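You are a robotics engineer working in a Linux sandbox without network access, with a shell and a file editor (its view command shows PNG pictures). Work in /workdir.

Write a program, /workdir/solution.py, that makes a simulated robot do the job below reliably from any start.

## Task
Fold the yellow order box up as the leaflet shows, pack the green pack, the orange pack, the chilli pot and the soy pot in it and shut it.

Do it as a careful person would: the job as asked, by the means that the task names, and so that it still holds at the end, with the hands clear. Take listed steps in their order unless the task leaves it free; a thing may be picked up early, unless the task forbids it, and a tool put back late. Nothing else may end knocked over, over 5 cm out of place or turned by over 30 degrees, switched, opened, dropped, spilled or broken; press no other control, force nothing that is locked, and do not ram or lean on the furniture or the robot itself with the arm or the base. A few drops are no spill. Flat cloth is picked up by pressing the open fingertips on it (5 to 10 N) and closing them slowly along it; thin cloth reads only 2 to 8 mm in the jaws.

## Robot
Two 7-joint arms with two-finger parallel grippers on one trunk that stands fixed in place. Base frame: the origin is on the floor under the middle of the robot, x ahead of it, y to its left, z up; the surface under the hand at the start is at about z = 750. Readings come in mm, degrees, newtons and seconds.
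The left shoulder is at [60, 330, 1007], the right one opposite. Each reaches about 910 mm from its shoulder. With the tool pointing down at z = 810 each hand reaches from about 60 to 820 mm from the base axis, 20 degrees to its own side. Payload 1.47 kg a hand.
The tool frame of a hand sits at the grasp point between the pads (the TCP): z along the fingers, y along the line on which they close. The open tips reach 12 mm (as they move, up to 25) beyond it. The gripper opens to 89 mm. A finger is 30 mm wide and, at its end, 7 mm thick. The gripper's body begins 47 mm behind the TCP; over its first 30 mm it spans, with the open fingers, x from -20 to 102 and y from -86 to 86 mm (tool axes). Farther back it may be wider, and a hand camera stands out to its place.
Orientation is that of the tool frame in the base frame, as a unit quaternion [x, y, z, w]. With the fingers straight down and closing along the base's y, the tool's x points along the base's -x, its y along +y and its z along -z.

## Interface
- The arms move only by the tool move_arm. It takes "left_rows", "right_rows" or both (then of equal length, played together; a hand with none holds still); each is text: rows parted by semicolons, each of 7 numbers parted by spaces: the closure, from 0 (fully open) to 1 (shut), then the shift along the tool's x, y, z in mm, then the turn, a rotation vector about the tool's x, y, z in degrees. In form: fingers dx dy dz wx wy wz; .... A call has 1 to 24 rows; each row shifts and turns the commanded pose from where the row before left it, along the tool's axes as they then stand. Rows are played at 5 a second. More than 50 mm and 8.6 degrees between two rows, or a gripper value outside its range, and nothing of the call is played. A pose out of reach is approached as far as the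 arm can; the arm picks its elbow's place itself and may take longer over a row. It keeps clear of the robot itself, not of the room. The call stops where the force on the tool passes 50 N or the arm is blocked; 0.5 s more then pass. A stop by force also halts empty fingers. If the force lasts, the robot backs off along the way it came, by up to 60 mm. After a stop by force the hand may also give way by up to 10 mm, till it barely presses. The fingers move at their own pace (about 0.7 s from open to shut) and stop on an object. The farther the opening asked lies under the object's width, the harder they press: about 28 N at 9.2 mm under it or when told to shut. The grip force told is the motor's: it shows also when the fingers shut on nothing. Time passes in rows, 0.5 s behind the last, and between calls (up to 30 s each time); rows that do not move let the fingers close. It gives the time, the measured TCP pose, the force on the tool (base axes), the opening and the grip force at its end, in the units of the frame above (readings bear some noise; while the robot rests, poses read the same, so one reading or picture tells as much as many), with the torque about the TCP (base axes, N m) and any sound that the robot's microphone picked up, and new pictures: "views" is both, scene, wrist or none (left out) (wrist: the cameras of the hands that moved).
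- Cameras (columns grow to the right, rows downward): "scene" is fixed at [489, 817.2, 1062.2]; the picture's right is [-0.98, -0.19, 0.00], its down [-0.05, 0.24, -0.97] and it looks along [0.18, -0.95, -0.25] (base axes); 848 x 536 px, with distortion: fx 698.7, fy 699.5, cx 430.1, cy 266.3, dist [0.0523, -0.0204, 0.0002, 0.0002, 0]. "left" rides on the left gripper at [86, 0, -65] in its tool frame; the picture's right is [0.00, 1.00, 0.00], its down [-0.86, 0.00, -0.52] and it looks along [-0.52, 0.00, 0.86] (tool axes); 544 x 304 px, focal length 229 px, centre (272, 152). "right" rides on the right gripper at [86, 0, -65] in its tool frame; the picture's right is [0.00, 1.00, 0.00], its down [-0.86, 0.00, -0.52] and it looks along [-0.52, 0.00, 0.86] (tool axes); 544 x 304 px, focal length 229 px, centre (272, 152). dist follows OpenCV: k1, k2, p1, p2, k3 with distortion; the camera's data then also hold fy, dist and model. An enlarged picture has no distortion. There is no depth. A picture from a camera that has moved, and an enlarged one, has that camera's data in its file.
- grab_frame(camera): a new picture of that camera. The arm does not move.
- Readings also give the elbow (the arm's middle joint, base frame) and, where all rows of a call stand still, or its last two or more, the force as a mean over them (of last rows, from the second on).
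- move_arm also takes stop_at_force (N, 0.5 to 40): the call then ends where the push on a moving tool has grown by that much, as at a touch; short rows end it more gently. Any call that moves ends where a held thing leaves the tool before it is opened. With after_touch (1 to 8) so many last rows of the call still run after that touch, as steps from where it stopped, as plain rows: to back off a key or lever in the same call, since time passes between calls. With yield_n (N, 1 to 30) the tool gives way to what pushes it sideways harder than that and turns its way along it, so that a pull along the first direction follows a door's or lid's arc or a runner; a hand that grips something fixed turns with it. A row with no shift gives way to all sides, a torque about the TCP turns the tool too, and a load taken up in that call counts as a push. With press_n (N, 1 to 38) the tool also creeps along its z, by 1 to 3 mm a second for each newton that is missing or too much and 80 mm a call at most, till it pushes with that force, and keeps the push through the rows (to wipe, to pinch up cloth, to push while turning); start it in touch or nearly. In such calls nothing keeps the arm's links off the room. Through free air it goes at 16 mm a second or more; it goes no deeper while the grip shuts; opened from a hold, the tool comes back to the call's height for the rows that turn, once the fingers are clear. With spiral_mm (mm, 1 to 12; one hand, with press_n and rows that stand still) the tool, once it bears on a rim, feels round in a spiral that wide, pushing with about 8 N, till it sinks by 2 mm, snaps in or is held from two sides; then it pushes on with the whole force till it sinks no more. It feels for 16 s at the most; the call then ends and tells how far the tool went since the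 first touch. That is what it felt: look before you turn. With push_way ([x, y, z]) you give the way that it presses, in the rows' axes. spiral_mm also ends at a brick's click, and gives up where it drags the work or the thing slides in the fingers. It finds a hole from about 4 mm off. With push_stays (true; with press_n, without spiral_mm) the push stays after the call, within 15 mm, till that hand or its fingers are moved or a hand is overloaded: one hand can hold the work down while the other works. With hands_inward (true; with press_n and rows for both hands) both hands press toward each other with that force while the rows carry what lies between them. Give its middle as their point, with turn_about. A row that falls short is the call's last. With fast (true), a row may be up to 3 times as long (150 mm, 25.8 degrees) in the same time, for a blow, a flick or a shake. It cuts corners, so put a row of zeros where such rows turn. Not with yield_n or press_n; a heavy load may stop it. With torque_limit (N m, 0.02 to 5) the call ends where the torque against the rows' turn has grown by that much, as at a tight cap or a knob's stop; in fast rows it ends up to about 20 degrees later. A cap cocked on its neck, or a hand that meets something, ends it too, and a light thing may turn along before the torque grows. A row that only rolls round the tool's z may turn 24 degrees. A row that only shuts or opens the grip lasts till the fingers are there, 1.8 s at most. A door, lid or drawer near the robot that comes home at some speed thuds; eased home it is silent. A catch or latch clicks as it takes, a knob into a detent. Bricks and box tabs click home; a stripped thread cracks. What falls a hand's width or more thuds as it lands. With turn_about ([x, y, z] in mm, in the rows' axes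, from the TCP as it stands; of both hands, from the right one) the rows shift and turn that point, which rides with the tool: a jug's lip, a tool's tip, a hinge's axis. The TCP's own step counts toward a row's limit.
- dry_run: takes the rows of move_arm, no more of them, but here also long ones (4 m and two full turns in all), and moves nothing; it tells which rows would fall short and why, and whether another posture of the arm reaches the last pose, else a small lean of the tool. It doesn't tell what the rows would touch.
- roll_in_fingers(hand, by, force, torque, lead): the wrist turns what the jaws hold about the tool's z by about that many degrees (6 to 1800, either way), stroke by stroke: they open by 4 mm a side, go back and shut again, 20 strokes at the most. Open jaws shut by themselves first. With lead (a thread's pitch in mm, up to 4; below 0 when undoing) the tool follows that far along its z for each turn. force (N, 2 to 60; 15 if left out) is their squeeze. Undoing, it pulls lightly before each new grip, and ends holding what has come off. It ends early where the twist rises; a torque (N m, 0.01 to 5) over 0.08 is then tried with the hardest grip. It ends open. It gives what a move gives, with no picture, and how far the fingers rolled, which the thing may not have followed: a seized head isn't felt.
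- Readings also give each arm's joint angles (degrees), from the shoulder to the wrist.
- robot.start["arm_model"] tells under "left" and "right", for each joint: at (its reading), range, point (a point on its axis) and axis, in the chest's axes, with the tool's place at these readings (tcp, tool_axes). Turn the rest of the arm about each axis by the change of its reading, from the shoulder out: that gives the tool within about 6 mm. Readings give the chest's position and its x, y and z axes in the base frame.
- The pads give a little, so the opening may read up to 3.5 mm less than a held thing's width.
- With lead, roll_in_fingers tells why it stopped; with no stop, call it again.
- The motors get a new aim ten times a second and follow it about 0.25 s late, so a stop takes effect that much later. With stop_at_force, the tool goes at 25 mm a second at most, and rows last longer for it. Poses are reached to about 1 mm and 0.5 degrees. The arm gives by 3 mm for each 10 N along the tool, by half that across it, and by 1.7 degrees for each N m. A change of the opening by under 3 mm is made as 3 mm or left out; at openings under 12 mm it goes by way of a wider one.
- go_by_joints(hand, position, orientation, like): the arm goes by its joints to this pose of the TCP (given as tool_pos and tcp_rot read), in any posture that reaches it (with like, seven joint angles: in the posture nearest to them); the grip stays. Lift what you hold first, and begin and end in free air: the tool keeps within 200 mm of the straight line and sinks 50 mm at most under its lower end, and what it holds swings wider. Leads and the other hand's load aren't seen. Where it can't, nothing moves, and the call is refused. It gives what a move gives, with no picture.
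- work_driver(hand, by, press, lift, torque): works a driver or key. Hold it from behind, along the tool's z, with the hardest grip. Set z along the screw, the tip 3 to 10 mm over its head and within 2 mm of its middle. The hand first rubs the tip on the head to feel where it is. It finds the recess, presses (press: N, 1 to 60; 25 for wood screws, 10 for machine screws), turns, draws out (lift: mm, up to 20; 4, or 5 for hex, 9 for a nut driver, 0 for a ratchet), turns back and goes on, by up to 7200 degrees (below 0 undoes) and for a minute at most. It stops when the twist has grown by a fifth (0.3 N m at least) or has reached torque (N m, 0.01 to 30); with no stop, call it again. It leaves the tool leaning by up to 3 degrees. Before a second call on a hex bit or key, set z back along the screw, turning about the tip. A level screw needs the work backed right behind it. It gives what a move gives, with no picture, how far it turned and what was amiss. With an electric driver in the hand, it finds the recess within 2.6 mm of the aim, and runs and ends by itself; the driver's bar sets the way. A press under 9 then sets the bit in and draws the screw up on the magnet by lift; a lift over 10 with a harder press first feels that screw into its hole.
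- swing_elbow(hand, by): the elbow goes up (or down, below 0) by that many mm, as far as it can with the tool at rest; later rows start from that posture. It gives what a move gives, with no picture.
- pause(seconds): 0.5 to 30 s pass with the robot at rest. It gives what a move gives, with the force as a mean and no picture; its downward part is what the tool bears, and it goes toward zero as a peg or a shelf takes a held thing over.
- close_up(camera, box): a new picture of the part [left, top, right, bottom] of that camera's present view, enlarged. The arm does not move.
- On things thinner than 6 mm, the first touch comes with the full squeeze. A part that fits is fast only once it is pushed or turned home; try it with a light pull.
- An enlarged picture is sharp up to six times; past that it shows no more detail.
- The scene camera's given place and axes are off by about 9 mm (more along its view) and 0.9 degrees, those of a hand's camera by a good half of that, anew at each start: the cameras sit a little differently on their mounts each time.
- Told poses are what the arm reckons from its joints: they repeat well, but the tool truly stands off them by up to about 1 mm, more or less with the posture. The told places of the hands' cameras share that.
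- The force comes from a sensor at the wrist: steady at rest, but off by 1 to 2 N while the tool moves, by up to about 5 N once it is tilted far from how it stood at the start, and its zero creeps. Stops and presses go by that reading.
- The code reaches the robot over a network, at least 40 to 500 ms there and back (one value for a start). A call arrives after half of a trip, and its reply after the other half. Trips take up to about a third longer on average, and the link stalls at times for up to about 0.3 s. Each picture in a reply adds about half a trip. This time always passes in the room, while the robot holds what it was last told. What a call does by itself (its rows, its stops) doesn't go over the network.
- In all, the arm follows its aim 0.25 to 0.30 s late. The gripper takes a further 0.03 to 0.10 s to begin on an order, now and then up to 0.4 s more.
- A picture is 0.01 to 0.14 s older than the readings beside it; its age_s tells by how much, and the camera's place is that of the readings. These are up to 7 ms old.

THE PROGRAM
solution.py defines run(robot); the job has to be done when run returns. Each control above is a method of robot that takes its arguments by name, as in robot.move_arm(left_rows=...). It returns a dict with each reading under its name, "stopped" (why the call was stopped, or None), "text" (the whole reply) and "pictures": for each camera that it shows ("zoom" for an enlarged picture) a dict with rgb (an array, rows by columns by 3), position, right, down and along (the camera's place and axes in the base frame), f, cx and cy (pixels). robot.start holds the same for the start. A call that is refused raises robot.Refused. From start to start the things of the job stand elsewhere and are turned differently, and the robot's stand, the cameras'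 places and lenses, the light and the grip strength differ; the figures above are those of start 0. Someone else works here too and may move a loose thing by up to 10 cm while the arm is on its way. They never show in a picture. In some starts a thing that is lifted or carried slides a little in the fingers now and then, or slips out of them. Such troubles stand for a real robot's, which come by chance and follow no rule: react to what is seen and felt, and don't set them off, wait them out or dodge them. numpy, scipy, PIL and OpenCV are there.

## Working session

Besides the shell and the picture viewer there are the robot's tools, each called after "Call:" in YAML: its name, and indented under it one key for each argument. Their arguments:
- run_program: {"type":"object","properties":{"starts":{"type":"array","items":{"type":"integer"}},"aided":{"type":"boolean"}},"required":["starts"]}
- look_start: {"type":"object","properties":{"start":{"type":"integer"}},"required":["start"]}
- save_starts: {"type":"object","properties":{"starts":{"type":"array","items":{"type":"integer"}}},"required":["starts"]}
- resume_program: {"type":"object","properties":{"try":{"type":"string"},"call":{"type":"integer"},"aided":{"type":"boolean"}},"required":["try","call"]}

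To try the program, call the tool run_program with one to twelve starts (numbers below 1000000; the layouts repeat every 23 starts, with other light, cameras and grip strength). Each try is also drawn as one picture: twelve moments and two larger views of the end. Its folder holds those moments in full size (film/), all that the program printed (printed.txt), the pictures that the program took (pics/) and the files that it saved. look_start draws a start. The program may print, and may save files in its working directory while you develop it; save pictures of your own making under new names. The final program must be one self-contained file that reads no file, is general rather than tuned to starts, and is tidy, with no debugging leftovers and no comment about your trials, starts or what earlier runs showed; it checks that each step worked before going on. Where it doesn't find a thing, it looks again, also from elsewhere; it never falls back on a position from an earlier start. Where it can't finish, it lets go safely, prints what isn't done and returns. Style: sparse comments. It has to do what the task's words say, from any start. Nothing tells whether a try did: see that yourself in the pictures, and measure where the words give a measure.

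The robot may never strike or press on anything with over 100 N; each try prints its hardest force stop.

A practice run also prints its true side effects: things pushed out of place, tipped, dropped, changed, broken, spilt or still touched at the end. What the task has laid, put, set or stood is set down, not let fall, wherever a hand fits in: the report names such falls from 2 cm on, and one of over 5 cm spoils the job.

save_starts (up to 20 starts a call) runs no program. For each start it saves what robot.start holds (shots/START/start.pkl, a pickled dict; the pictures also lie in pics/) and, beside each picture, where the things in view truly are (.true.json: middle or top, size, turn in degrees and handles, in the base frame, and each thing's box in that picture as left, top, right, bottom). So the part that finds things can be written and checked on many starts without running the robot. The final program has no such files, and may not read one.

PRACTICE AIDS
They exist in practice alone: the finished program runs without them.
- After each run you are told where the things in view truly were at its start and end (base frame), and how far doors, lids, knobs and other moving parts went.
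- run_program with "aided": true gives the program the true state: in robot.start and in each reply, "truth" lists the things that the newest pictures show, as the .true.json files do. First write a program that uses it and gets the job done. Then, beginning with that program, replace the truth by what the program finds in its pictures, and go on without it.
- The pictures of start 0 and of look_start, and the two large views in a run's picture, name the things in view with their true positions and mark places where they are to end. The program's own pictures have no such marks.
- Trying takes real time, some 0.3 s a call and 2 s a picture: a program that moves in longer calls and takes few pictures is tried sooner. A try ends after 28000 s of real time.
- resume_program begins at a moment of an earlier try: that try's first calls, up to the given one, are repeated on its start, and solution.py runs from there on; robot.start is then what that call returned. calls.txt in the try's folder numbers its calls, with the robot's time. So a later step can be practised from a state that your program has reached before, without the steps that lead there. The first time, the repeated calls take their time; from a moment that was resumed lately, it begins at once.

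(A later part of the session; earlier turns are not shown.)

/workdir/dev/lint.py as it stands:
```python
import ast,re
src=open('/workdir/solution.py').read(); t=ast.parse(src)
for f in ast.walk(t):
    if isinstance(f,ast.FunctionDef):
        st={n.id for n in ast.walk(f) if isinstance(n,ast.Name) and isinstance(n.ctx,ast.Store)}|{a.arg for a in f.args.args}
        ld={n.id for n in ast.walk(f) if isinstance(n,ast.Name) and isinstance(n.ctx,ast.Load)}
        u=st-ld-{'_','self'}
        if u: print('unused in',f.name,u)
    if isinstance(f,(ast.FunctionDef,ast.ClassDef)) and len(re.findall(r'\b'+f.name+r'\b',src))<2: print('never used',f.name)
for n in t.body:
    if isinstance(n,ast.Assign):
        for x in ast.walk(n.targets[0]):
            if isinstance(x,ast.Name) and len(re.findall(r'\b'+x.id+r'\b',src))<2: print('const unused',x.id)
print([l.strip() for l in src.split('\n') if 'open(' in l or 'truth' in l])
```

```bash
cd /workdir && ./mkfinal && python3 dev/lint.py; cp solution.py final_064.py; wc solution.py; grep -n "open(\|dbg\|log(" solution.py | head -20; diff final_060.py solution.py
```

```text
1541 solution.py
never used run
[]
 1541  9991 77391 solution.py
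479:            total += np.minimum(np.ptp(np.log(pick(view.rgb[..., 1], line) + 10), axis=1), 0.4).mean()
599a600
> ASIDE = 285
1075a1077,1085
>     def close_on(self, s, name):
>         """Closes the jaws on the item no further than needed; tells whether it is held."""
>         self.go(s, self.arms.aim[s].moved(gap=ITEMS[name][0] + 8), 10)
>         for self.squeeze in [47] if is_pack(name) else [35, 31, 27][:1 + 2 * (name in self.fallen)]:
>             self.go(s, [self.arms.aim[s].moved(gap=self.squeeze)] * 2, 10)
>             if self.holds(s):
>                 return True
>         return False
> 
1077,1088c1087,1092
<         """Comes down round the item and closes on it no further than needed; tells whether it is held."""
<         width = ITEMS[name][0]
<         def hand(up, gap=None):
<             return self.item_hand(name, place, z + up, gap, lean)
<         self.go(s, [hand(55, width + room), hand(28, width + room)], 15)
<         if not self.arms.move({s: hand(0, width + room)}, 4, stop_at_force=6):
<             self.go(s, hand(0, width + 8), 10)
<             for self.squeeze in [47] if is_pack(name) else [35, 31, 27][:1 + 2 * (name in self.fallen)]:
<                 self.go(s, [hand(0)] * 2, 10)
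<                 if self.holds(s):
<                     return True
<         self.go(s, [self.arms.aim[s].moved(gap=width + room)] * 2 + [hand(55, width + room)], 15)
---
>         def hand(up):
>             return self.item_hand(name, place, z + up, ITEMS[name][0] + room, lean)
>         self.go(s, [hand(55), hand(28)], 15)
>         if not self.arms.move({s: hand(0)}, 4, stop_at_force=6) and self.close_on(s, name):
>             return True
>         self.go(s, [self.arms.aim[s].moved(gap=hand(0).gap)] * 2 + [hand(55)], 15)
1090a1095,1120
>     def draw_by_top(self, s, by):
>         """The shut fingertips come down on an item and draw it along the box's x."""
>         if self.arms.move({s: self.arms.aim[s].moved([0, 0, -30])}, 2, carrying=True, stop_at_force=3):
>             pressed = self.arms.aim[s].moved([0, 0, -1.2])
>             drawn = pressed.moved(self.box.R[:, 0] * by)
>             self.go(s, [pressed, pressed, drawn, drawn, drawn.moved([0, 0, 6])], 3)
> 
>     def make_room(self, s, name):
>         """A hand over an item close to the box would meet the wall or the wing, so a leaning one slides it out."""
>         item, (u, v, _) = self.items[name], self.seat(name)
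>         if np.hypot(max(abs(u) - 139, 0), max(v - HALF_Y, -95)) > 140:
>             return
>         if s * u < HALF_X:
>             raise Failed('the box is in the way of the %s' % name)
>         def hand(u, z, gap):
>             return self.P(s, u - 6, v, z, gap, 90, 40)
>         z, gap = (57, 0) if is_pack(name) else (13, 68)
>         self.travel(s, hand(ASIDE, 60, gap), 100)
>         self.go(s, [hand(ASIDE, z, gap), hand(s * u, z, gap)], 15)
>         if is_pack(name):
>             self.draw_by_top(s, s * ASIDE - u)
>         elif self.close_on(s, name):
>             self.go(s, hand(ASIDE, z, self.squeeze), 12)
>         self.go(s, [self.shifted(s, by, gap) for by in ([0, 0, 0], [0, 0, 0], [30, 0, 36])] + [hand(ASIDE + 30, 80, gap)], 15)
>         self.items[name] = Place(*self.box.world([s * ASIDE, v, 0]), item.yaw, item.tilt)
> 
1098,1100c1128
<                 # Near the standing box the camera has to point away from it.
<                 inward = -50 if lean and np.linalg.norm(item.origin - self.box.origin) < 230 else 70 * (lean and not keyed)
<                 yaw = bearing(s, self.item_hand(name, item, 0, width, lean)) - 90 + s * inward
---
>                 yaw = bearing(s, self.item_hand(name, item, 0, width, lean)) - 90 + 70 * s * (lean and not keyed)
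1102a1131,1132
>             if self.angles:
>                 self.make_room(s, name)
1108c1138
<                 if self.spot(name, views, before.origin, 150):
---
>                 if self.spot(name, views, before.origin, 150 + 30 * fallen):
1169,1172c1199
<         """From close to the box the way leads outward first."""
<         (u, y, _), aside = self.box.local(at.origin), self.box.local(there.origin)[0]
<         out = Place(*self.box.world([aside if abs(u) < 230 else u, y, 0]), at.yaw)
<         return [(at, z), (out, z)] + [(Place(*there.origin, yaw), z) for yaw in arc(at.yaw, there.yaw, 45)]
---
>         return [(at, z)] * 2 + [(Place(*there.origin, yaw), z) for yaw in arc(at.yaw, there.yaw, 45)]
1207,1210c1234
<         if self.arms.move({s: hand(top - 10)}, 2, carrying=True, stop_at_force=3):
<             pressed = self.arms.aim[s].moved([0, 0, -1.2])
<             drawn = pressed.moved(self.box.R[:, 0] * (s * to - u))
<             self.go(s, [pressed, pressed, drawn, drawn, drawn.moved([0, 0, 6])], 3)
---
>         self.draw_by_top(s, s * to - u)
1248c1272
<         self.items[name] = Place(*self.box.world([np.copysign(220, u), v, 0]), self.items[name].yaw)
---
>         self.items[name] = Place(*self.box.world([np.copysign(ASIDE, u), v, 0]), self.items[name].yaw)
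```

Call:
run_program:
  starts: [184,185,186,187,188,189,190,191,192,193,194,195]

```text
start 184: the program ran to its end; ended at 1198 s after 462 calls; force stops 0; side effects: none; picture: runs/064_start184/film.png
truly, at the start (base frame, mm): yellow order box middle [614.0, -117.0, 751.0], turned 16.0 degrees; green pack middle [527.0, 298.0, 764.0], turned -103.0 degrees; yellow order box inside top [613.0, -113.0, 752.0], turned 16.0 degrees; orange pack middle [521.0, -351.0, 764.0], turned -71.0 degrees; chilli pot middle [666.0, 297.0, 764.0], turned -119.0 degrees; soy pot middle [667.0, -305.0, 764.0], turned -76.0 degrees; yellow order box left inner wall middle [434.0, -170.0, 751.0], turned to 0.0 degrees (shut 90.0, open 0.0); yellow order box left wall top middle [463.0, -161.0, 751.0], turned to 0.0 degrees (shut 90.0, open 0.0); yellow order box left outer wall middle [493.0, -153.0, 751.0], turned to -0.0 degrees (shut 90.0, open 0.0); yellow order box left front ear middle [522.0, -233.0, 751.0], turned to -0.0 degrees (shut 90.0, open 0.0); yellow order box left back ear middle [474.0, -69.0, 751.0], turned to 0.0 degrees (shut 90.0, open 0.0); yellow order box tuck flap middle [542.0, 129.0, 751.0], turned to -0.0 degrees (shut 90.0, open 0.0); yellow order box left lid wing middle [458.0, 20.0, 751.0], turned to 0.0 degrees (shut 90.0, open 0.0); yellow order box front wall middle [639.0, -200.0, 751.0], turned to 0.0 degrees (shut 90.0, open 0.0); yellow order box lid middle [566.0, 49.0, 751.0], turned to 0.0 degrees (shut 90.0, open 0.0); yellow order box back wall middle [590.0, -33.0, 751.0], turned to -0.0 degrees (shut 90.0, open 0.0)
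truly, at the end (base frame, mm): yellow order box right wall top middle [486.0, -111.0, 808.0], turned to 85.2 degrees (shut 90.0, open 0.0); yellow order box left wall top middle [483.0, 81.0, 808.0], turned to 93.2 degrees (shut 90.0, open 0.0); yellow order box right outer wall middle [486.0, -113.0, 780.0], turned to 89.5 degrees (shut 90.0, open 0.0); yellow order box right lid wing middle [485.0, -103.0, 785.0], turned to 94.9 degrees (shut 90.0, open 0.0); yellow order box left outer wall middle [483.0, 84.0, 780.0], turned to 89.6 degrees (shut 90.0, open 0.0); yellow order box right inner wall middle [486.0, -108.0, 780.0], turned to 94.1 degrees (shut 90.0, open 0.0); yellow order box left lid wing middle [482.0, 70.0, 785.0], turned to 103.2 degrees (shut 90.0, open 0.0); yellow order box left inner wall middle [483.0, 79.0, 780.0], turned to 86.9 degrees (shut 90.0, open 0.0); yellow order box lid middle [484.0, -15.0, 806.0], turned to 90.7 degrees (shut 90.0, open 0.0); yellow order box back wall middle [542.0, -14.0, 780.0], turned to 91.3 degrees (shut 90.0, open 0.0); yellow order box front wall middle [426.0, -16.0, 779.0], turned to 89.1 degrees (shut 90.0, open 0.0)
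truly, parts that move: yellow order box left inner wall turns from 90 (shut) to 0 (open) degrees: 0 at the start, 0 to 102.1 on the way, 86.9 at the end; yellow order box left wall top turns from 90 (shut) to 0 (open) degrees: 0 at the start, 0 to 103.2 on the way, 93.2 at the end; yellow order box left outer wall turns from 90 (shut) to 0 (open) degrees: -0 at the start, -0 to 90.4 on the way, 89.6 at the end; yellow order box left front ear turns from 90 (shut) to 0 (open) degrees: -0 at the start, -0 to 158.7 on the way, 89.5 at the end; yellow order box left back ear turns from 90 (shut) to 0 (open) degrees: 0 at the start, -41.4 to 148.2 on the way, 89.5 at the end; yellow order box tuck flap turns from 90 (shut) to 0 (open) degrees: -0 at the start, -1.4 to 138.5 on the way, 88.9 at the end; yellow order box left lid wing turns from 90 (shut) to 0 (open) degrees: 0 at the start, 0 to 172 on the way, 103.2 at the end; yellow order box front wall turns from 90 (shut) to 0 (open) degrees: 0 at the start, 0 to 134.2 on the way, 89.1 at the end
The box is folded, packed and shut.

start 185: the program ran to its end; ended at 1107 s after 428 calls; force stops 0; side effects: none; picture: runs/064_start185/film.png
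truly, at the start (base frame, mm): yellow order box middle [465.0, -111.0, 751.0], turned -67.0 degrees; green pack middle [431.0, 215.0, 764.0], turned -92.0 degrees; yellow order box inside top [469.0, -109.0, 752.0], turned -67.0 degrees; orange pack middle [448.0, -406.0, 764.0], turned -82.0 degrees; chilli pot middle [585.0, 243.0, 764.0], turned -112.0 degrees; soy pot middle [564.0, -361.0, 764.0], turned -86.0 degrees; yellow order box left inner wall middle [391.0, 62.0, 751.0], turned to 0.0 degrees (shut 90.0, open 0.0); yellow order box left wall top middle [403.0, 34.0, 751.0], turned to 0.0 degrees (shut 90.0, open 0.0); yellow order box left back ear middle [496.0, 35.0, 751.0], turned to 0.0 degrees (shut 90.0, open 0.0); yellow order box left outer wall middle [415.0, 6.0, 751.0], turned to -0.0 degrees (shut 90.0, open 0.0); yellow order box left lid wing middle [582.0, 60.0, 751.0], turned to 0.0 degrees (shut 90.0, open 0.0); yellow order box left front ear middle [339.0, -32.0, 751.0], turned to -0.0 degrees (shut 90.0, open 0.0); yellow order box back wall middle [545.0, -77.0, 751.0], turned to -0.0 degrees (shut 90.0, open 0.0); yellow order box lid middle [624.0, -43.0, 751.0], turned to -0.0 degrees (shut 90.0, open 0.0); yellow order box right front ear middle [434.0, -256.0, 751.0], turned to -0.0 degrees (shut 90.0, open 0.0); yellow order box front wall middle [385.0, -145.0, 751.0], turned to 0.0 degrees (shut 90.0, open 0.0)
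truly, at the end (base frame, mm): yellow order box left wall top middle [484.0, 82.0, 808.0], turned to 88.9 degrees (shut 90.0, open 0.0); yellow order box right wall top middle [486.0, -111.0, 808.0], turned to 86.4 degrees (shut 90.0, open 0.0); yellow order box left outer wall middle [484.0, 84.0, 780.0], turned to 89.5 degrees (shut 90.0, open 0.0); yellow order box right outer wall middle [486.0, -113.0, 780.0], turned to 89.5 degrees (shut 90.0, open 0.0); yellow order box left lid wing middle [483.0, 71.0, 785.0], turned to 103.2 degrees (shut 90.0, open 0.0); yellow order box left inner wall middle [484.0, 79.0, 780.0], turned to 90.4 degrees (shut 90.0, open 0.0); yellow order box right lid wing middle [485.0, -100.0, 785.0], turned to 101.1 degrees (shut 90.0, open 0.0); yellow order box right inner wall middle [486.0, -108.0, 780.0], turned to 92.8 degrees (shut 90.0, open 0.0); yellow order box lid middle [485.0, -14.0, 806.0], turned to 91.1 degrees (shut 90.0, open 0.0); yellow order box back wall middle [543.0, -14.0, 780.0], turned to 90.9 degrees (shut 90.0, open 0.0); yellow order box front wall middle [426.0, -15.0, 779.0], turned to 89.3 degrees (shut 90.0, open 0.0); box leaflet middle [885.0, -77.0, 883.0], turned -95.0 degrees
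truly, parts that move: yellow order box left inner wall turns from 90 (shut) to 0 (open) degrees: 0 at the start, 0 to 91.7 on the way, 90.4 at the end; yellow order box left wall top turns from 90 (shut) to 0 (open) degrees: 0 at the start, 0 to 103.5 on the way, 88.9 at the end; yellow order box left back ear turns from 90 (shut) to 0 (open) degrees: 0 at the start, -60.3 to 148.8 on the way, 89.5 at the end; yellow order box left outer wall turns from 90 (shut) to 0 (open) degrees: -0 at the start, -0 to 90.4 on the way, 89.5 at the end; yellow order box left lid wing turns from 90 (shut) to 0 (open) degrees: 0 at the start, 0 to 172 on the way, 103.2 at the end; yellow order box left front ear turns from 90 (shut) to 0 (open) degrees: -0 at the start, -0.1 to 159.3 on the way, 89.5 at the end; yellow order box back wall turns from 90 (shut) to 0 (open) degrees: -0 at the start, -0 to 162.7 on the way, 90.9 at the end; yellow order box lid turns from 90 (shut) to 0 (open) degrees: -0 at the start, -2.7 to 91.1 on the way, 91.1 at the end
The box is folded, packed and shut.

start 186: the program ran to its end; ended at 1290 s after 435 calls; force stops 0; side effects: none; picture: runs/064_start186/film.png
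truly, at the start (base frame, mm): yellow order box middle [578.0, 7.0, 751.0], turned -72.0 degrees; green pack middle [574.0, 369.0, 764.0], turned -93.0 degrees; yellow order box inside top [581.0, 8.0, 752.0], turned -72.0 degrees; orange pack middle [572.0, -253.0, 764.0], turned -82.0 degrees; chilli pot middle [687.0, 326.0, 764.0], turned -64.0 degrees; soy pot middle [707.0, -308.0, 764.0], turned -113.0 degrees; yellow order box right front ear middle [535.0, -135.0, 751.0], turned to -0.0 degrees (shut 90.0, open 0.0); yellow order box front wall middle [495.0, -20.0, 751.0], turned to 0.0 degrees (shut 90.0, open 0.0); yellow order box left inner wall middle [518.0, 186.0, 751.0], turned to 0.0 degrees (shut 90.0, open 0.0); yellow order box left front ear middle [458.0, 96.0, 751.0], turned to -0.0 degrees (shut 90.0, open 0.0); yellow order box left wall top middle [528.0, 157.0, 751.0], turned to 0.0 degrees (shut 90.0, open 0.0); yellow order box right outer wall middle [617.0, -113.0, 751.0], turned to -0.0 degrees (shut 90.0, open 0.0); yellow order box left outer wall middle [538.0, 128.0, 751.0], turned to -0.0 degrees (shut 90.0, open 0.0); yellow order box right wall top middle [627.0, -143.0, 751.0], turned to 0.0 degrees (shut 90.0, open 0.0); yellow order box right inner wall middle [637.0, -171.0, 751.0], turned to 0.0 degrees (shut 90.0, open 0.0); yellow order box left back ear middle [620.0, 150.0, 751.0], turned to 0.0 degrees (shut 90.0, open 0.0)
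truly, at the end (base frame, mm): yellow order box right wall top middle [535.0, -57.0, 808.0], turned to 90.9 degrees (shut 90.0, open 0.0); yellow order box left wall top middle [547.0, 135.0, 808.0], turned to 93.2 degrees (shut 90.0, open 0.0); yellow order box right outer wall middle [535.0, -60.0, 780.0], turned to 89.5 degrees (shut 90.0, open 0.0); yellow order box left outer wall middle [547.0, 137.0, 780.0], turned to 89.6 degrees (shut 90.0, open 0.0); yellow order box right lid wing middle [534.0, -49.0, 785.0], turned to 95.3 degrees (shut 90.0, open 0.0); yellow order box left lid wing middle [545.0, 124.0, 785.0], turned to 103.3 degrees (shut 90.0, open 0.0); yellow order box right inner wall middle [535.0, -54.0, 780.0], turned to 88.4 degrees (shut 90.0, open 0.0); yellow order box left inner wall middle [547.0, 132.0, 780.0], turned to 87.0 degrees (shut 90.0, open 0.0); yellow order box lid middle [541.0, 39.0, 806.0], turned to 90.9 degrees (shut 90.0, open 0.0); yellow order box back wall middle [599.0, 35.0, 780.0], turned to 91.2 degrees (shut 90.0, open 0.0); yellow order box front wall middle [482.0, 42.0, 779.0], turned to 89.3 degrees (shut 90.0, open 0.0); yellow order box tuck flap middle [484.0, 42.0, 778.0], turned to 88.7 degrees (shut 90.0, open 0.0)
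truly, parts that move: yellow order box right front ear turns from 90 (shut) to 0 (open) degrees: -0 at the start, -0 to 159.7 on the way, 89.5 at the end; yellow order box front wall turns from 90 (shut) to 0 (open) degrees: 0 at the start, 0 to 135.2 on the way, 89.3 at the end; yellow order box left inner wall turns from 90 (shut) to 0 (open) degrees: 0 at the start, 0 to 101.4 on the way, 87 at the end; yellow order box left front ear turns from 90 (shut) to 0 (open) degrees: -0 at the start, -0.1 to 159 on the way, 89.5 at the end; yellow order box left wall top turns from 90 (shut) to 0 (open) degrees: 0 at the start, 0 to 103.1 on the way, 93.2 at the end; yellow order box right outer wall turns from 90 (shut) to 0 (open) degrees: -0 at the start, -0 to 90.4 on the way, 89.5 at the end; yellow order box left outer wall turns from 90 (shut) to 0 (open) degrees: -0 at the start, -0 to 90.4 on the way, 89.6 at the end; yellow order box right wall top turns from 90 (shut) to 0 (open) degrees: 0 at the start, -0.4 to 93.5 on the way, 90.9 at the end
The chilli pot slipped out of the fingers.
The box is folded, packed and shut.

start 187: the program ran to its end; ended at 1156 s after 458 calls; force stops 0; side effects: none; picture: runs/064_start187/film.png
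truly, at the start (base frame, mm): yellow order box middle [479.0, 8.0, 751.0], turned -119.0 degrees; green pack middle [441.0, 305.0, 764.0], turned -61.0 degrees; yellow order box inside top [483.0, 6.0, 752.0], turned -119.0 degrees; orange pack middle [426.0, -329.0, 764.0], turned -90.0 degrees; chilli pot middle [536.0, 291.0, 764.0], turned -81.0 degrees; soy pot middle [560.0, -303.0, 764.0], turned -79.0 degrees; yellow order box right inner wall middle [387.0, -156.0, 751.0], turned to 0.0 degrees (shut 90.0, open 0.0); yellow order box right wall top middle [402.0, -130.0, 751.0], turned to 0.0 degrees (shut 90.0, open 0.0); yellow order box right back ear middle [494.0, -140.0, 751.0], turned to 0.0 degrees (shut 90.0, open 0.0); yellow order box right outer wall middle [417.0, -103.0, 751.0], turned to -0.0 degrees (shut 90.0, open 0.0); yellow order box right front ear middle [345.0, -56.0, 751.0], turned to -0.0 degrees (shut 90.0, open 0.0); yellow order box right lid wing middle [577.0, -175.0, 751.0], turned to 0.0 degrees (shut 90.0, open 0.0); yellow order box front wall middle [403.0, 50.0, 751.0], turned to 0.0 degrees (shut 90.0, open 0.0); yellow order box left front ear middle [464.0, 156.0, 751.0], turned to -0.0 degrees (shut 90.0, open 0.0); yellow order box back wall middle [555.0, -35.0, 751.0], turned to -0.0 degrees (shut 90.0, open 0.0); yellow order box lid middle [630.0, -77.0, 751.0], turned to 0.0 degrees (shut 90.0, open 0.0)
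truly, at the end (base frame, mm): yellow order box right wall top middle [488.0, -105.0, 808.0], turned to 87.3 degrees (shut 90.0, open 0.0); yellow order box left wall top middle [481.0, 88.0, 808.0], turned to 92.0 degrees (shut 90.0, open 0.0); yellow order box right outer wall middle [488.0, -107.0, 780.0], turned to 89.5 degrees (shut 90.0, open 0.0); yellow order box right lid wing middle [487.0, -97.0, 785.0], turned to 94.7 degrees (shut 90.0, open 0.0); yellow order box right inner wall middle [488.0, -102.0, 780.0], turned to 91.9 degrees (shut 90.0, open 0.0); yellow order box left outer wall middle [481.0, 90.0, 780.0], turned to 89.6 degrees (shut 90.0, open 0.0); yellow order box left lid wing middle [481.0, 77.0, 785.0], turned to 103.2 degrees (shut 90.0, open 0.0); yellow order box left inner wall middle [481.0, 85.0, 780.0], turned to 88.1 degrees (shut 90.0, open 0.0); yellow order box lid middle [485.0, -8.0, 806.0], turned to 91.0 degrees (shut 90.0, open 0.0); yellow order box back wall middle [543.0, -6.0, 780.0], turned to 91.1 degrees (shut 90.0, open 0.0); yellow order box front wall middle [426.0, -10.0, 779.0], turned to 89.3 degrees (shut 90.0, open 0.0); box leaflet middle [858.0, -11.0, 883.0], turned -84.0 degrees
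truly, parts that move: yellow order box right inner wall turns from 90 (shut) to 0 (open) degrees: 0 at the start, -0.3 to 112.2 on the way, 91.9 at the end; yellow order box right wall top turns from 90 (shut) to 0 (open) degrees: 0 at the start, -0.3 to 89.2 on the way, 87.3 at the end; yellow order box right back ear turns from 90 (shut) to 0 (open) degrees: 0 at the start, -69.6 to 147.6 on the way, 89.5 at the end; yellow order box right outer wall turns from 90 (shut) to 0 (open) degrees: -0 at the start, -0 to 90.4 on the way, 89.5 at the end; yellow order box right front ear turns from 90 (shut) to 0 (open) degrees: -0 at the start, -0.3 to 159.7 on the way, 89.5 at the end; yellow order box right lid wing turns from 90 (shut) to 0 (open) degrees: 0 at the start, 0 to 172 on the way, 94.7 at the end; yellow order box front wall turns from 90 (shut) to 0 (open) degrees: 0 at the start, 0 to 137.1 on the way, 89.3 at the end; yellow order box left front ear turns from 90 (shut) to 0 (open) degrees: -0 at the start, -0.3 to 161.1 on the way, 89.5 at the end
The box is folded, packed and shut.

start 188: the program ran to its end; ended at 1172 s after 451 calls; force stops 0; side effects: none; picture: runs/064_start188/film.png
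truly, at the start (base frame, mm): yellow order box middle [535.0, -71.0, 751.0], turned -137.0 degrees; green pack middle [503.0, 264.0, 764.0], turned -73.0 degrees; yellow order box inside top [538.0, -74.0, 752.0], turned -137.0 degrees; orange pack middle [490.0, -355.0, 764.0], turned -95.0 degrees; chilli pot middle [602.0, 249.0, 764.0], turned -114.0 degrees; soy pot middle [634.0, -379.0, 764.0], turned -113.0 degrees; yellow order box right lid wing middle [574.0, -274.0, 751.0], turned to 0.0 degrees (shut 90.0, open 0.0); yellow order box right back ear middle [505.0, -216.0, 751.0], turned to 0.0 degrees (shut 90.0, open 0.0); yellow order box lid middle [654.0, -197.0, 751.0], turned to 0.0 degrees (shut 90.0, open 0.0); yellow order box tuck flap middle [710.0, -257.0, 751.0], turned to -0.0 degrees (shut 90.0, open 0.0); yellow order box back wall middle [595.0, -134.0, 751.0], turned to -0.0 degrees (shut 90.0, open 0.0); yellow order box right outer wall middle [443.0, -158.0, 751.0], turned to -0.0 degrees (shut 90.0, open 0.0); yellow order box right wall top middle [420.0, -179.0, 751.0], turned to 0.0 degrees (shut 90.0, open 0.0); yellow order box right inner wall middle [398.0, -200.0, 751.0], turned to 0.0 degrees (shut 90.0, open 0.0); yellow order box left lid wing middle [736.0, -122.0, 751.0], turned to 0.0 degrees (shut 90.0, open 0.0); yellow order box left back ear middle [682.0, -49.0, 751.0], turned to 0.0 degrees (shut 90.0, open 0.0)
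truly, at the end (base frame, mm): yellow order box right wall top middle [485.0, -116.0, 808.0], turned to 86.7 degrees (shut 90.0, open 0.0); yellow order box left wall top middle [485.0, 76.0, 808.0], turned to 90.0 degrees (shut 90.0, open 0.0); yellow order box right outer wall middle [485.0, -119.0, 780.0], turned to 89.5 degrees (shut 90.0, open 0.0); yellow order box right lid wing middle [484.0, -108.0, 785.0], turned to 94.7 degrees (shut 90.0, open 0.0); yellow order box left outer wall middle [485.0, 78.0, 780.0], turned to 89.5 degrees (shut 90.0, open 0.0); yellow order box right inner wall middle [485.0, -114.0, 780.0], turned to 92.5 degrees (shut 90.0, open 0.0); yellow order box left lid wing middle [484.0, 65.0, 785.0], turned to 103.2 degrees (shut 90.0, open 0.0); yellow order box left inner wall middle [485.0, 73.0, 780.0], turned to 89.4 degrees (shut 90.0, open 0.0); yellow order box left front ear middle [452.0, 76.0, 778.0], turned to 89.5 degrees (shut 90.0, open 0.0); yellow order box lid middle [485.0, -20.0, 806.0], turned to 91.0 degrees (shut 90.0, open 0.0); yellow order box back wall middle [543.0, -20.0, 780.0], turned to 91.1 degrees (shut 90.0, open 0.0); yellow order box front wall middle [426.0, -20.0, 779.0], turned to 89.3 degrees (shut 90.0, open 0.0); yellow order box tuck flap middle [428.0, -20.0, 778.0], turned to 88.6 degrees (shut 90.0, open 0.0)
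truly, parts that move: yellow order box right lid wing turns from 90 (shut) to 0 (open) degrees: 0 at the start, 0 to 172 on the way, 94.7 at the end; yellow order box right back ear turns from 90 (shut) to 0 (open) degrees: 0 at the start, -53.6 to 148.2 on the way, 89.5 at the end; yellow order box lid turns from 90 (shut) to 0 (open) degrees: 0 at the start, -0.9 to 91 on the way, 91 at the end; yellow order box tuck flap turns from 90 (shut) to 0 (open) degrees: -0 at the start, -1.1 to 136 on the way, 88.6 at the end; yellow order box back wall turns from 90 (shut) to 0 (open) degrees: -0 at the start, -0 to 160.5 on the way, 91.1 at the end; yellow order box right outer wall turns from 90 (shut) to 0 (open) degrees: -0 at the start, -0 to 90.5 on the way, 89.5 at the end; yellow order box right wall top turns from 90 (shut) to 0 (open) degrees: 0 at the start, -0.3 to 89.2 on the way, 86.7 at the end; yellow order box right inner wall turns from 90 (shut) to 0 (open) degrees: 0 at the start, -0.2 to 118.3 on the way, 92.5 at the end
The orange pack slipped out of the fingers.
The box is folded, packed and shut.

start 189: the program ran to its end; ended at 1300 s after 444 calls; force stops 0; side effects: none; picture: runs/064_start189/film.png
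truly, at the start (base frame, mm): yellow order box middle [489.0, -76.0, 751.0], turned -63.0 degrees; green pack middle [425.0, 264.0, 764.0], turned -89.0 degrees; yellow order box inside top [493.0, -75.0, 752.0], turned -63.0 degrees; orange pack middle [443.0, -301.0, 764.0], turned -115.0 degrees; chilli pot middle [545.0, 316.0, 764.0], turned -77.0 degrees; soy pot middle [591.0, -357.0, 764.0], turned -58.0 degrees; yellow order box left inner wall middle [404.0, 91.0, 751.0], turned to 0.0 degrees (shut 90.0, open 0.0); yellow order box left wall top middle [418.0, 64.0, 751.0], turned to 0.0 degrees (shut 90.0, open 0.0); yellow order box right front ear middle [468.0, -224.0, 751.0], turned to -0.0 degrees (shut 90.0, open 0.0); yellow order box left back ear middle [510.0, 71.0, 751.0], turned to 0.0 degrees (shut 90.0, open 0.0); yellow order box left outer wall middle [432.0, 37.0, 751.0], turned to -0.0 degrees (shut 90.0, open 0.0); yellow order box front wall middle [412.0, -116.0, 751.0], turned to 0.0 degrees (shut 90.0, open 0.0); yellow order box right outer wall middle [547.0, -190.0, 751.0], turned to -0.0 degrees (shut 90.0, open 0.0); yellow order box left lid wing middle [595.0, 102.0, 751.0], turned to 0.0 degrees (shut 90.0, open 0.0); yellow order box right wall top middle [561.0, -217.0, 751.0], turned to 0.0 degrees (shut 90.0, open 0.0); yellow order box left front ear middle [358.0, -7.0, 751.0], turned to -0.0 degrees (shut 90.0, open 0.0)
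truly, at the end (base frame, mm): yellow order box right wall top middle [488.0, -113.0, 808.0], turned to 89.8 degrees (shut 90.0, open 0.0); yellow order box left wall top middle [483.0, 80.0, 808.0], turned to 90.1 degrees (shut 90.0, open 0.0); yellow order box right outer wall middle [488.0, -115.0, 780.0], turned to 89.6 degrees (shut 90.0, open 0.0); yellow order box right lid wing middle [486.0, -102.0, 785.0], turned to 101.4 degrees (shut 90.0, open 0.0); yellow order box left outer wall middle [483.0, 82.0, 780.0], turned to 89.6 degrees (shut 90.0, open 0.0); yellow order box right inner wall middle [488.0, -110.0, 780.0], turned to 90.3 degrees (shut 90.0, open 0.0); yellow order box left lid wing middle [482.0, 69.0, 785.0], turned to 103.2 degrees (shut 90.0, open 0.0); yellow order box left inner wall middle [483.0, 77.0, 780.0], turned to 90.0 degrees (shut 90.0, open 0.0); yellow order box lid middle [485.0, -16.0, 806.0], turned to 90.9 degrees (shut 90.0, open 0.0); yellow order box back wall middle [543.0, -15.0, 780.0], turned to 91.2 degrees (shut 90.0, open 0.0); yellow order box front wall middle [427.0, -18.0, 779.0], turned to 89.2 degrees (shut 90.0, open 0.0)
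truly, parts that move: yellow order box left inner wall turns from 90 (shut) to 0 (open) degrees: 0 at the start, 0 to 104.9 on the way, 90 at the end; yellow order box left wall top turns from 90 (shut) to 0 (open) degrees: 0 at the start, 0 to 103.7 on the way, 90.1 at the end; yellow order box right front ear turns from 90 (shut) to 0 (open) degrees: -0 at the start, -0 to 158.3 on the way, 89.5 at the end; yellow order box left back ear turns from 90 (shut) to 0 (open) degrees: 0 at the start, -62.2 to 147.9 on the way, 89.5 at the end; yellow order box left outer wall turns from 90 (shut) to 0 (open) degrees: -0 at the start, -0 to 90.4 on the way, 89.6 at the end; yellow order box front wall turns from 90 (shut) to 0 (open) degrees: 0 at the start, 0 to 132.4 on the way, 89.2 at the end; yellow order box right outer wall turns from 90 (shut) to 0 (open) degrees: -0 at the start, -0.1 to 90.4 on the way, 89.6 at the end; yellow order box left lid wing turns from 90 (shut) to 0 (open) degrees: 0 at the start, 0 to 172 on the way, 103.2 at the end
The green pack slipped out of the fingers.
The green pack slipped out of the fingers.
The box is folded, packed and shut.

start 190: the program ran to its end; ended at 1113 s after 433 calls; force stops 0; side effects: none; picture: runs/064_start190/film.png
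truly, at the start (base frame, mm): yellow order box middle [521.0, -105.0, 751.0], turned -37.0 degrees; green pack middle [476.0, 271.0, 764.0], turned -88.0 degrees; yellow order box inside top [523.0, -102.0, 752.0], turned -37.0 degrees; orange pack middle [504.0, -332.0, 764.0], turned -81.0 degrees; chilli pot middle [626.0, 304.0, 764.0], turned -85.0 degrees; soy pot middle [627.0, -317.0, 764.0], turned -81.0 degrees; yellow order box left inner wall middle [371.0, 9.0, 751.0], turned to -0.0 degrees (shut 90.0, open 0.0); yellow order box front wall middle [468.0, -174.0, 751.0], turned to 0.0 degrees (shut 90.0, open 0.0); yellow order box left wall top middle [395.0, -9.0, 751.0], turned to -0.0 degrees (shut 90.0, open 0.0); yellow order box left back ear middle [476.0, 37.0, 751.0], turned to 0.0 degrees (shut 90.0, open 0.0); yellow order box left outer wall middle [420.0, -28.0, 751.0], turned to -0.0 degrees (shut 90.0, open 0.0); yellow order box right front ear middle [565.0, -247.0, 751.0], turned to -0.0 degrees (shut 90.0, open 0.0); yellow order box left lid wing middle [539.0, 101.0, 751.0], turned to 0.0 degrees (shut 90.0, open 0.0); yellow order box left front ear middle [372.0, -99.0, 751.0], turned to -0.0 degrees (shut 90.0, open 0.0); yellow order box right outer wall middle [621.0, -183.0, 751.0], turned to -0.0 degrees (shut 90.0, open 0.0); yellow order box right wall top middle [646.0, -201.0, 751.0], turned to 0.0 degrees (shut 90.0, open 0.0)
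truly, at the end (base frame, mm): yellow order box left wall top middle [487.0, 83.0, 808.0], turned to 94.5 degrees (shut 90.0, open 0.0); yellow order box right wall top middle [486.0, -110.0, 808.0], turned to 86.2 degrees (shut 90.0, open 0.0); yellow order box left outer wall middle [487.0, 85.0, 780.0], turned to 89.6 degrees (shut 90.0, open 0.0); yellow order box right outer wall middle [486.0, -112.0, 780.0], turned to 89.5 degrees (shut 90.0, open 0.0); yellow order box left lid wing middle [486.0, 72.0, 785.0], turned to 103.2 degrees (shut 90.0, open 0.0); yellow order box right lid wing middle [485.0, -99.0, 785.0], turned to 101.3 degrees (shut 90.0, open 0.0); yellow order box left inner wall middle [487.0, 80.0, 780.0], turned to 84.8 degrees (shut 90.0, open 0.0); yellow order box right inner wall middle [486.0, -107.0, 780.0], turned to 93.0 degrees (shut 90.0, open 0.0); yellow order box lid middle [487.0, -13.0, 806.0], turned to 91.2 degrees (shut 90.0, open 0.0); yellow order box back wall middle [544.0, -14.0, 780.0], turned to 90.8 degrees (shut 90.0, open 0.0); yellow order box front wall middle [427.0, -13.0, 779.0], turned to 89.3 degrees (shut 90.0, open 0.0); yellow order box tuck flap middle [430.0, -13.0, 778.0], turned to 88.3 degrees (shut 90.0, open 0.0); steamer tier middle [575.0, 195.0, 564.0], turned -62.0 degrees
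truly, parts that move: yellow order box left inner wall turns from 90 (shut) to 0 (open) degrees: -0 at the start, -0 to 103.1 on the way, 84.8 at the end; yellow order box front wall turns from 90 (shut) to 0 (open) degrees: 0 at the start, 0 to 136.4 on the way, 89.3 at the end; yellow order box left wall top turns from 90 (shut) to 0 (open) degrees: -0 at the start, -0 to 103.5 on the way, 94.5 at the end; yellow order box left back ear turns from 90 (shut) to 0 (open) degrees: 0 at the start, -52.3 to 148.6 on the way, 89.5 at the end; yellow order box left outer wall turns from 90 (shut) to 0 (open) degrees: -0 at the start, -0 to 90.4 on the way, 89.6 at the end; yellow order box right front ear turns from 90 (shut) to 0 (open) degrees: -0 at the start, -0.1 to 157.8 on the way, 89.5 at the end; yellow order box left lid wing turns from 90 (shut) to 0 (open) degrees: 0 at the start, 0 to 172 on the way, 103.2 at the end; yellow order box left front ear turns from 90 (shut) to 0 (open) degrees: -0 at the start, -0.1 to 157.6 on the way, 89.5 at the end
The box is folded, packed and shut.

start 191: the program ran to its end; ended at 2922 s after 992 calls; force stops 0; side effects: none; picture: runs/064_start191/film.png
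truly, at the start (base frame, mm): yellow order box middle [404.0, 35.0, 751.0], turned -91.0 degrees; green pack middle [376.0, 365.0, 764.0], turned -74.0 degrees; yellow order box inside top [408.0, 35.0, 752.0], turned -91.0 degrees; orange pack middle [400.0, -249.0, 764.0], turned -84.0 degrees; chilli pot middle [490.0, 389.0, 764.0], turned -97.0 degrees; soy pot middle [499.0, -221.0, 764.0], turned -116.0 degrees; yellow order box right wall top middle [401.0, -123.0, 751.0], turned to 0.0 degrees (shut 90.0, open 0.0); yellow order box right inner wall middle [401.0, -153.0, 751.0], turned to 0.0 degrees (shut 90.0, open 0.0); yellow order box right outer wall middle [402.0, -92.0, 751.0], turned to -0.0 degrees (shut 90.0, open 0.0); yellow order box right back ear middle [487.0, -88.0, 751.0], turned to 0.0 degrees (shut 90.0, open 0.0); yellow order box right front ear middle [316.0, -86.0, 751.0], turned to -0.0 degrees (shut 90.0, open 0.0); yellow order box right lid wing middle [577.0, -80.0, 751.0], turned to 0.0 degrees (shut 90.0, open 0.0); yellow order box back wall middle [491.0, 33.0, 751.0], turned to -0.0 degrees (shut 90.0, open 0.0); yellow order box front wall middle [317.0, 36.0, 751.0], turned to 0.0 degrees (shut 90.0, open 0.0); yellow order box lid middle [577.0, 32.0, 751.0], turned to -0.0 degrees (shut 90.0, open 0.0); yellow order box left inner wall middle [407.0, 223.0, 751.0], turned to 0.0 degrees (shut 90.0, open 0.0)
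truly, at the end (base frame, mm): yellow order box middle [480.0, 69.0, 751.0], turned -86.0 degrees; green pack middle [480.0, 130.0, 766.0], turned 94.0 degrees; orange pack middle [488.0, 6.0, 766.0], turned 94.0 degrees; chilli pot middle [508.0, 70.0, 766.0], turned 138.0 degrees; soy pot middle [498.0, -287.0, 764.0], turned -117.0 degrees; yellow order box left lid wing middle [532.0, 184.0, 867.0], turned to 0.0 degrees (shut 90.0, open 0.0); yellow order box right lid wing middle [547.0, -38.0, 867.0], turned to 0.1 degrees (shut 90.0, open 0.0); yellow order box tuck flap middle [539.0, 73.0, 948.0], turned to 0.4 degrees (shut 90.0, open 0.0); yellow order box right wall top middle [486.0, -27.0, 808.0], turned to 86.5 degrees (shut 90.0, open 0.0); yellow order box lid middle [539.0, 73.0, 865.0], turned to 0.7 degrees (shut 90.0, open 0.0); yellow order box left wall top middle [473.0, 165.0, 808.0], turned to 88.1 degrees (shut 90.0, open 0.0); yellow order box right back ear middle [519.0, -25.0, 778.0], turned to 89.5 degrees (shut 90.0, open 0.0); yellow order box right outer wall middle [486.0, -30.0, 780.0], turned to 89.5 degrees (shut 90.0, open 0.0); yellow order box right inner wall middle [486.0, -25.0, 780.0], turned to 92.7 degrees (shut 90.0, open 0.0); yellow order box left outer wall middle [473.0, 167.0, 780.0], turned to 89.5 degrees (shut 90.0, open 0.0); yellow order box left inner wall middle [473.0, 162.0, 780.0], turned to 91.1 degrees (shut 90.0, open 0.0)
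truly, parts that move: yellow order box right wall top turns from 90 (shut) to 0 (open) degrees: 0 at the start, -0.4 to 88.3 on the way, 86.5 at the end; yellow order box right inner wall turns from 90 (shut) to 0 (open) degrees: 0 at the start, -0.3 to 114.2 on the way, 92.7 at the end; yellow order box right outer wall turns from 90 (shut) to 0 (open) degrees: -0 at the start, -0 to 90.4 on the way, 89.5 at the end; yellow order box right back ear turns from 90 (shut) to 0 (open) degrees: 0 at the start, -60.4 to 147.7 on the way, 89.5 at the end; yellow order box right front ear turns from 90 (shut) to 0 (open) degrees: -0 at the start, -0 to 158.2 on the way, 89.5 at the end; yellow order box right lid wing turns from 90 (shut) to 0 (open) degrees: 0 at the start, 0 to 0.1 on the way, 0.1 at the end; yellow order box back wall turns from 90 (shut) to 0 (open) degrees: -0 at the start, -0 to 163 on the way, 89.1 at the end; yellow order box front wall turns from 90 (shut) to 0 (open) degrees: 0 at the start, 0 to 134.2 on the way, 90 at the end
Interrupted: the box is in the way of the green pack
Interrupted: the box is in the way of the green pack
Interrupted: the box is in the way of the green pack
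Interrupted: the box is in the way of the green pack
Interrupted: the box is in the way of the green pack
Interrupted: the box is in the way of the green pack
Interrupted: the box is in the way of the green pack
Interrupted: the box is in the way of the green pack
Interrupted: the box is in the way of the green pack
Interrupted: the box is in the way of the chilli pot
Interrupted: the box is in the way of the chilli pot
Interrupted: the box is in the way of the chilli pot
Interrupted: the box is in the way of the chilli pot
Interrupted: the box is in the way of the chilli pot
Interrupted: the box is in the way of the chilli pot
Interrupted: the box is in the way of the chilli pot
Interrupted: the box is in the way of the chilli pot
Interrupted: the box is in the way of the chilli pot
Stopped: the chilli pot did not come to lie in its place. Not done: packing; folding the lid's flaps; shutting the lid.

start 192: the program ran to its end; ended at 1206 s after 421 calls; force stops 0; side effects: none; picture: runs/064_start192/film.png
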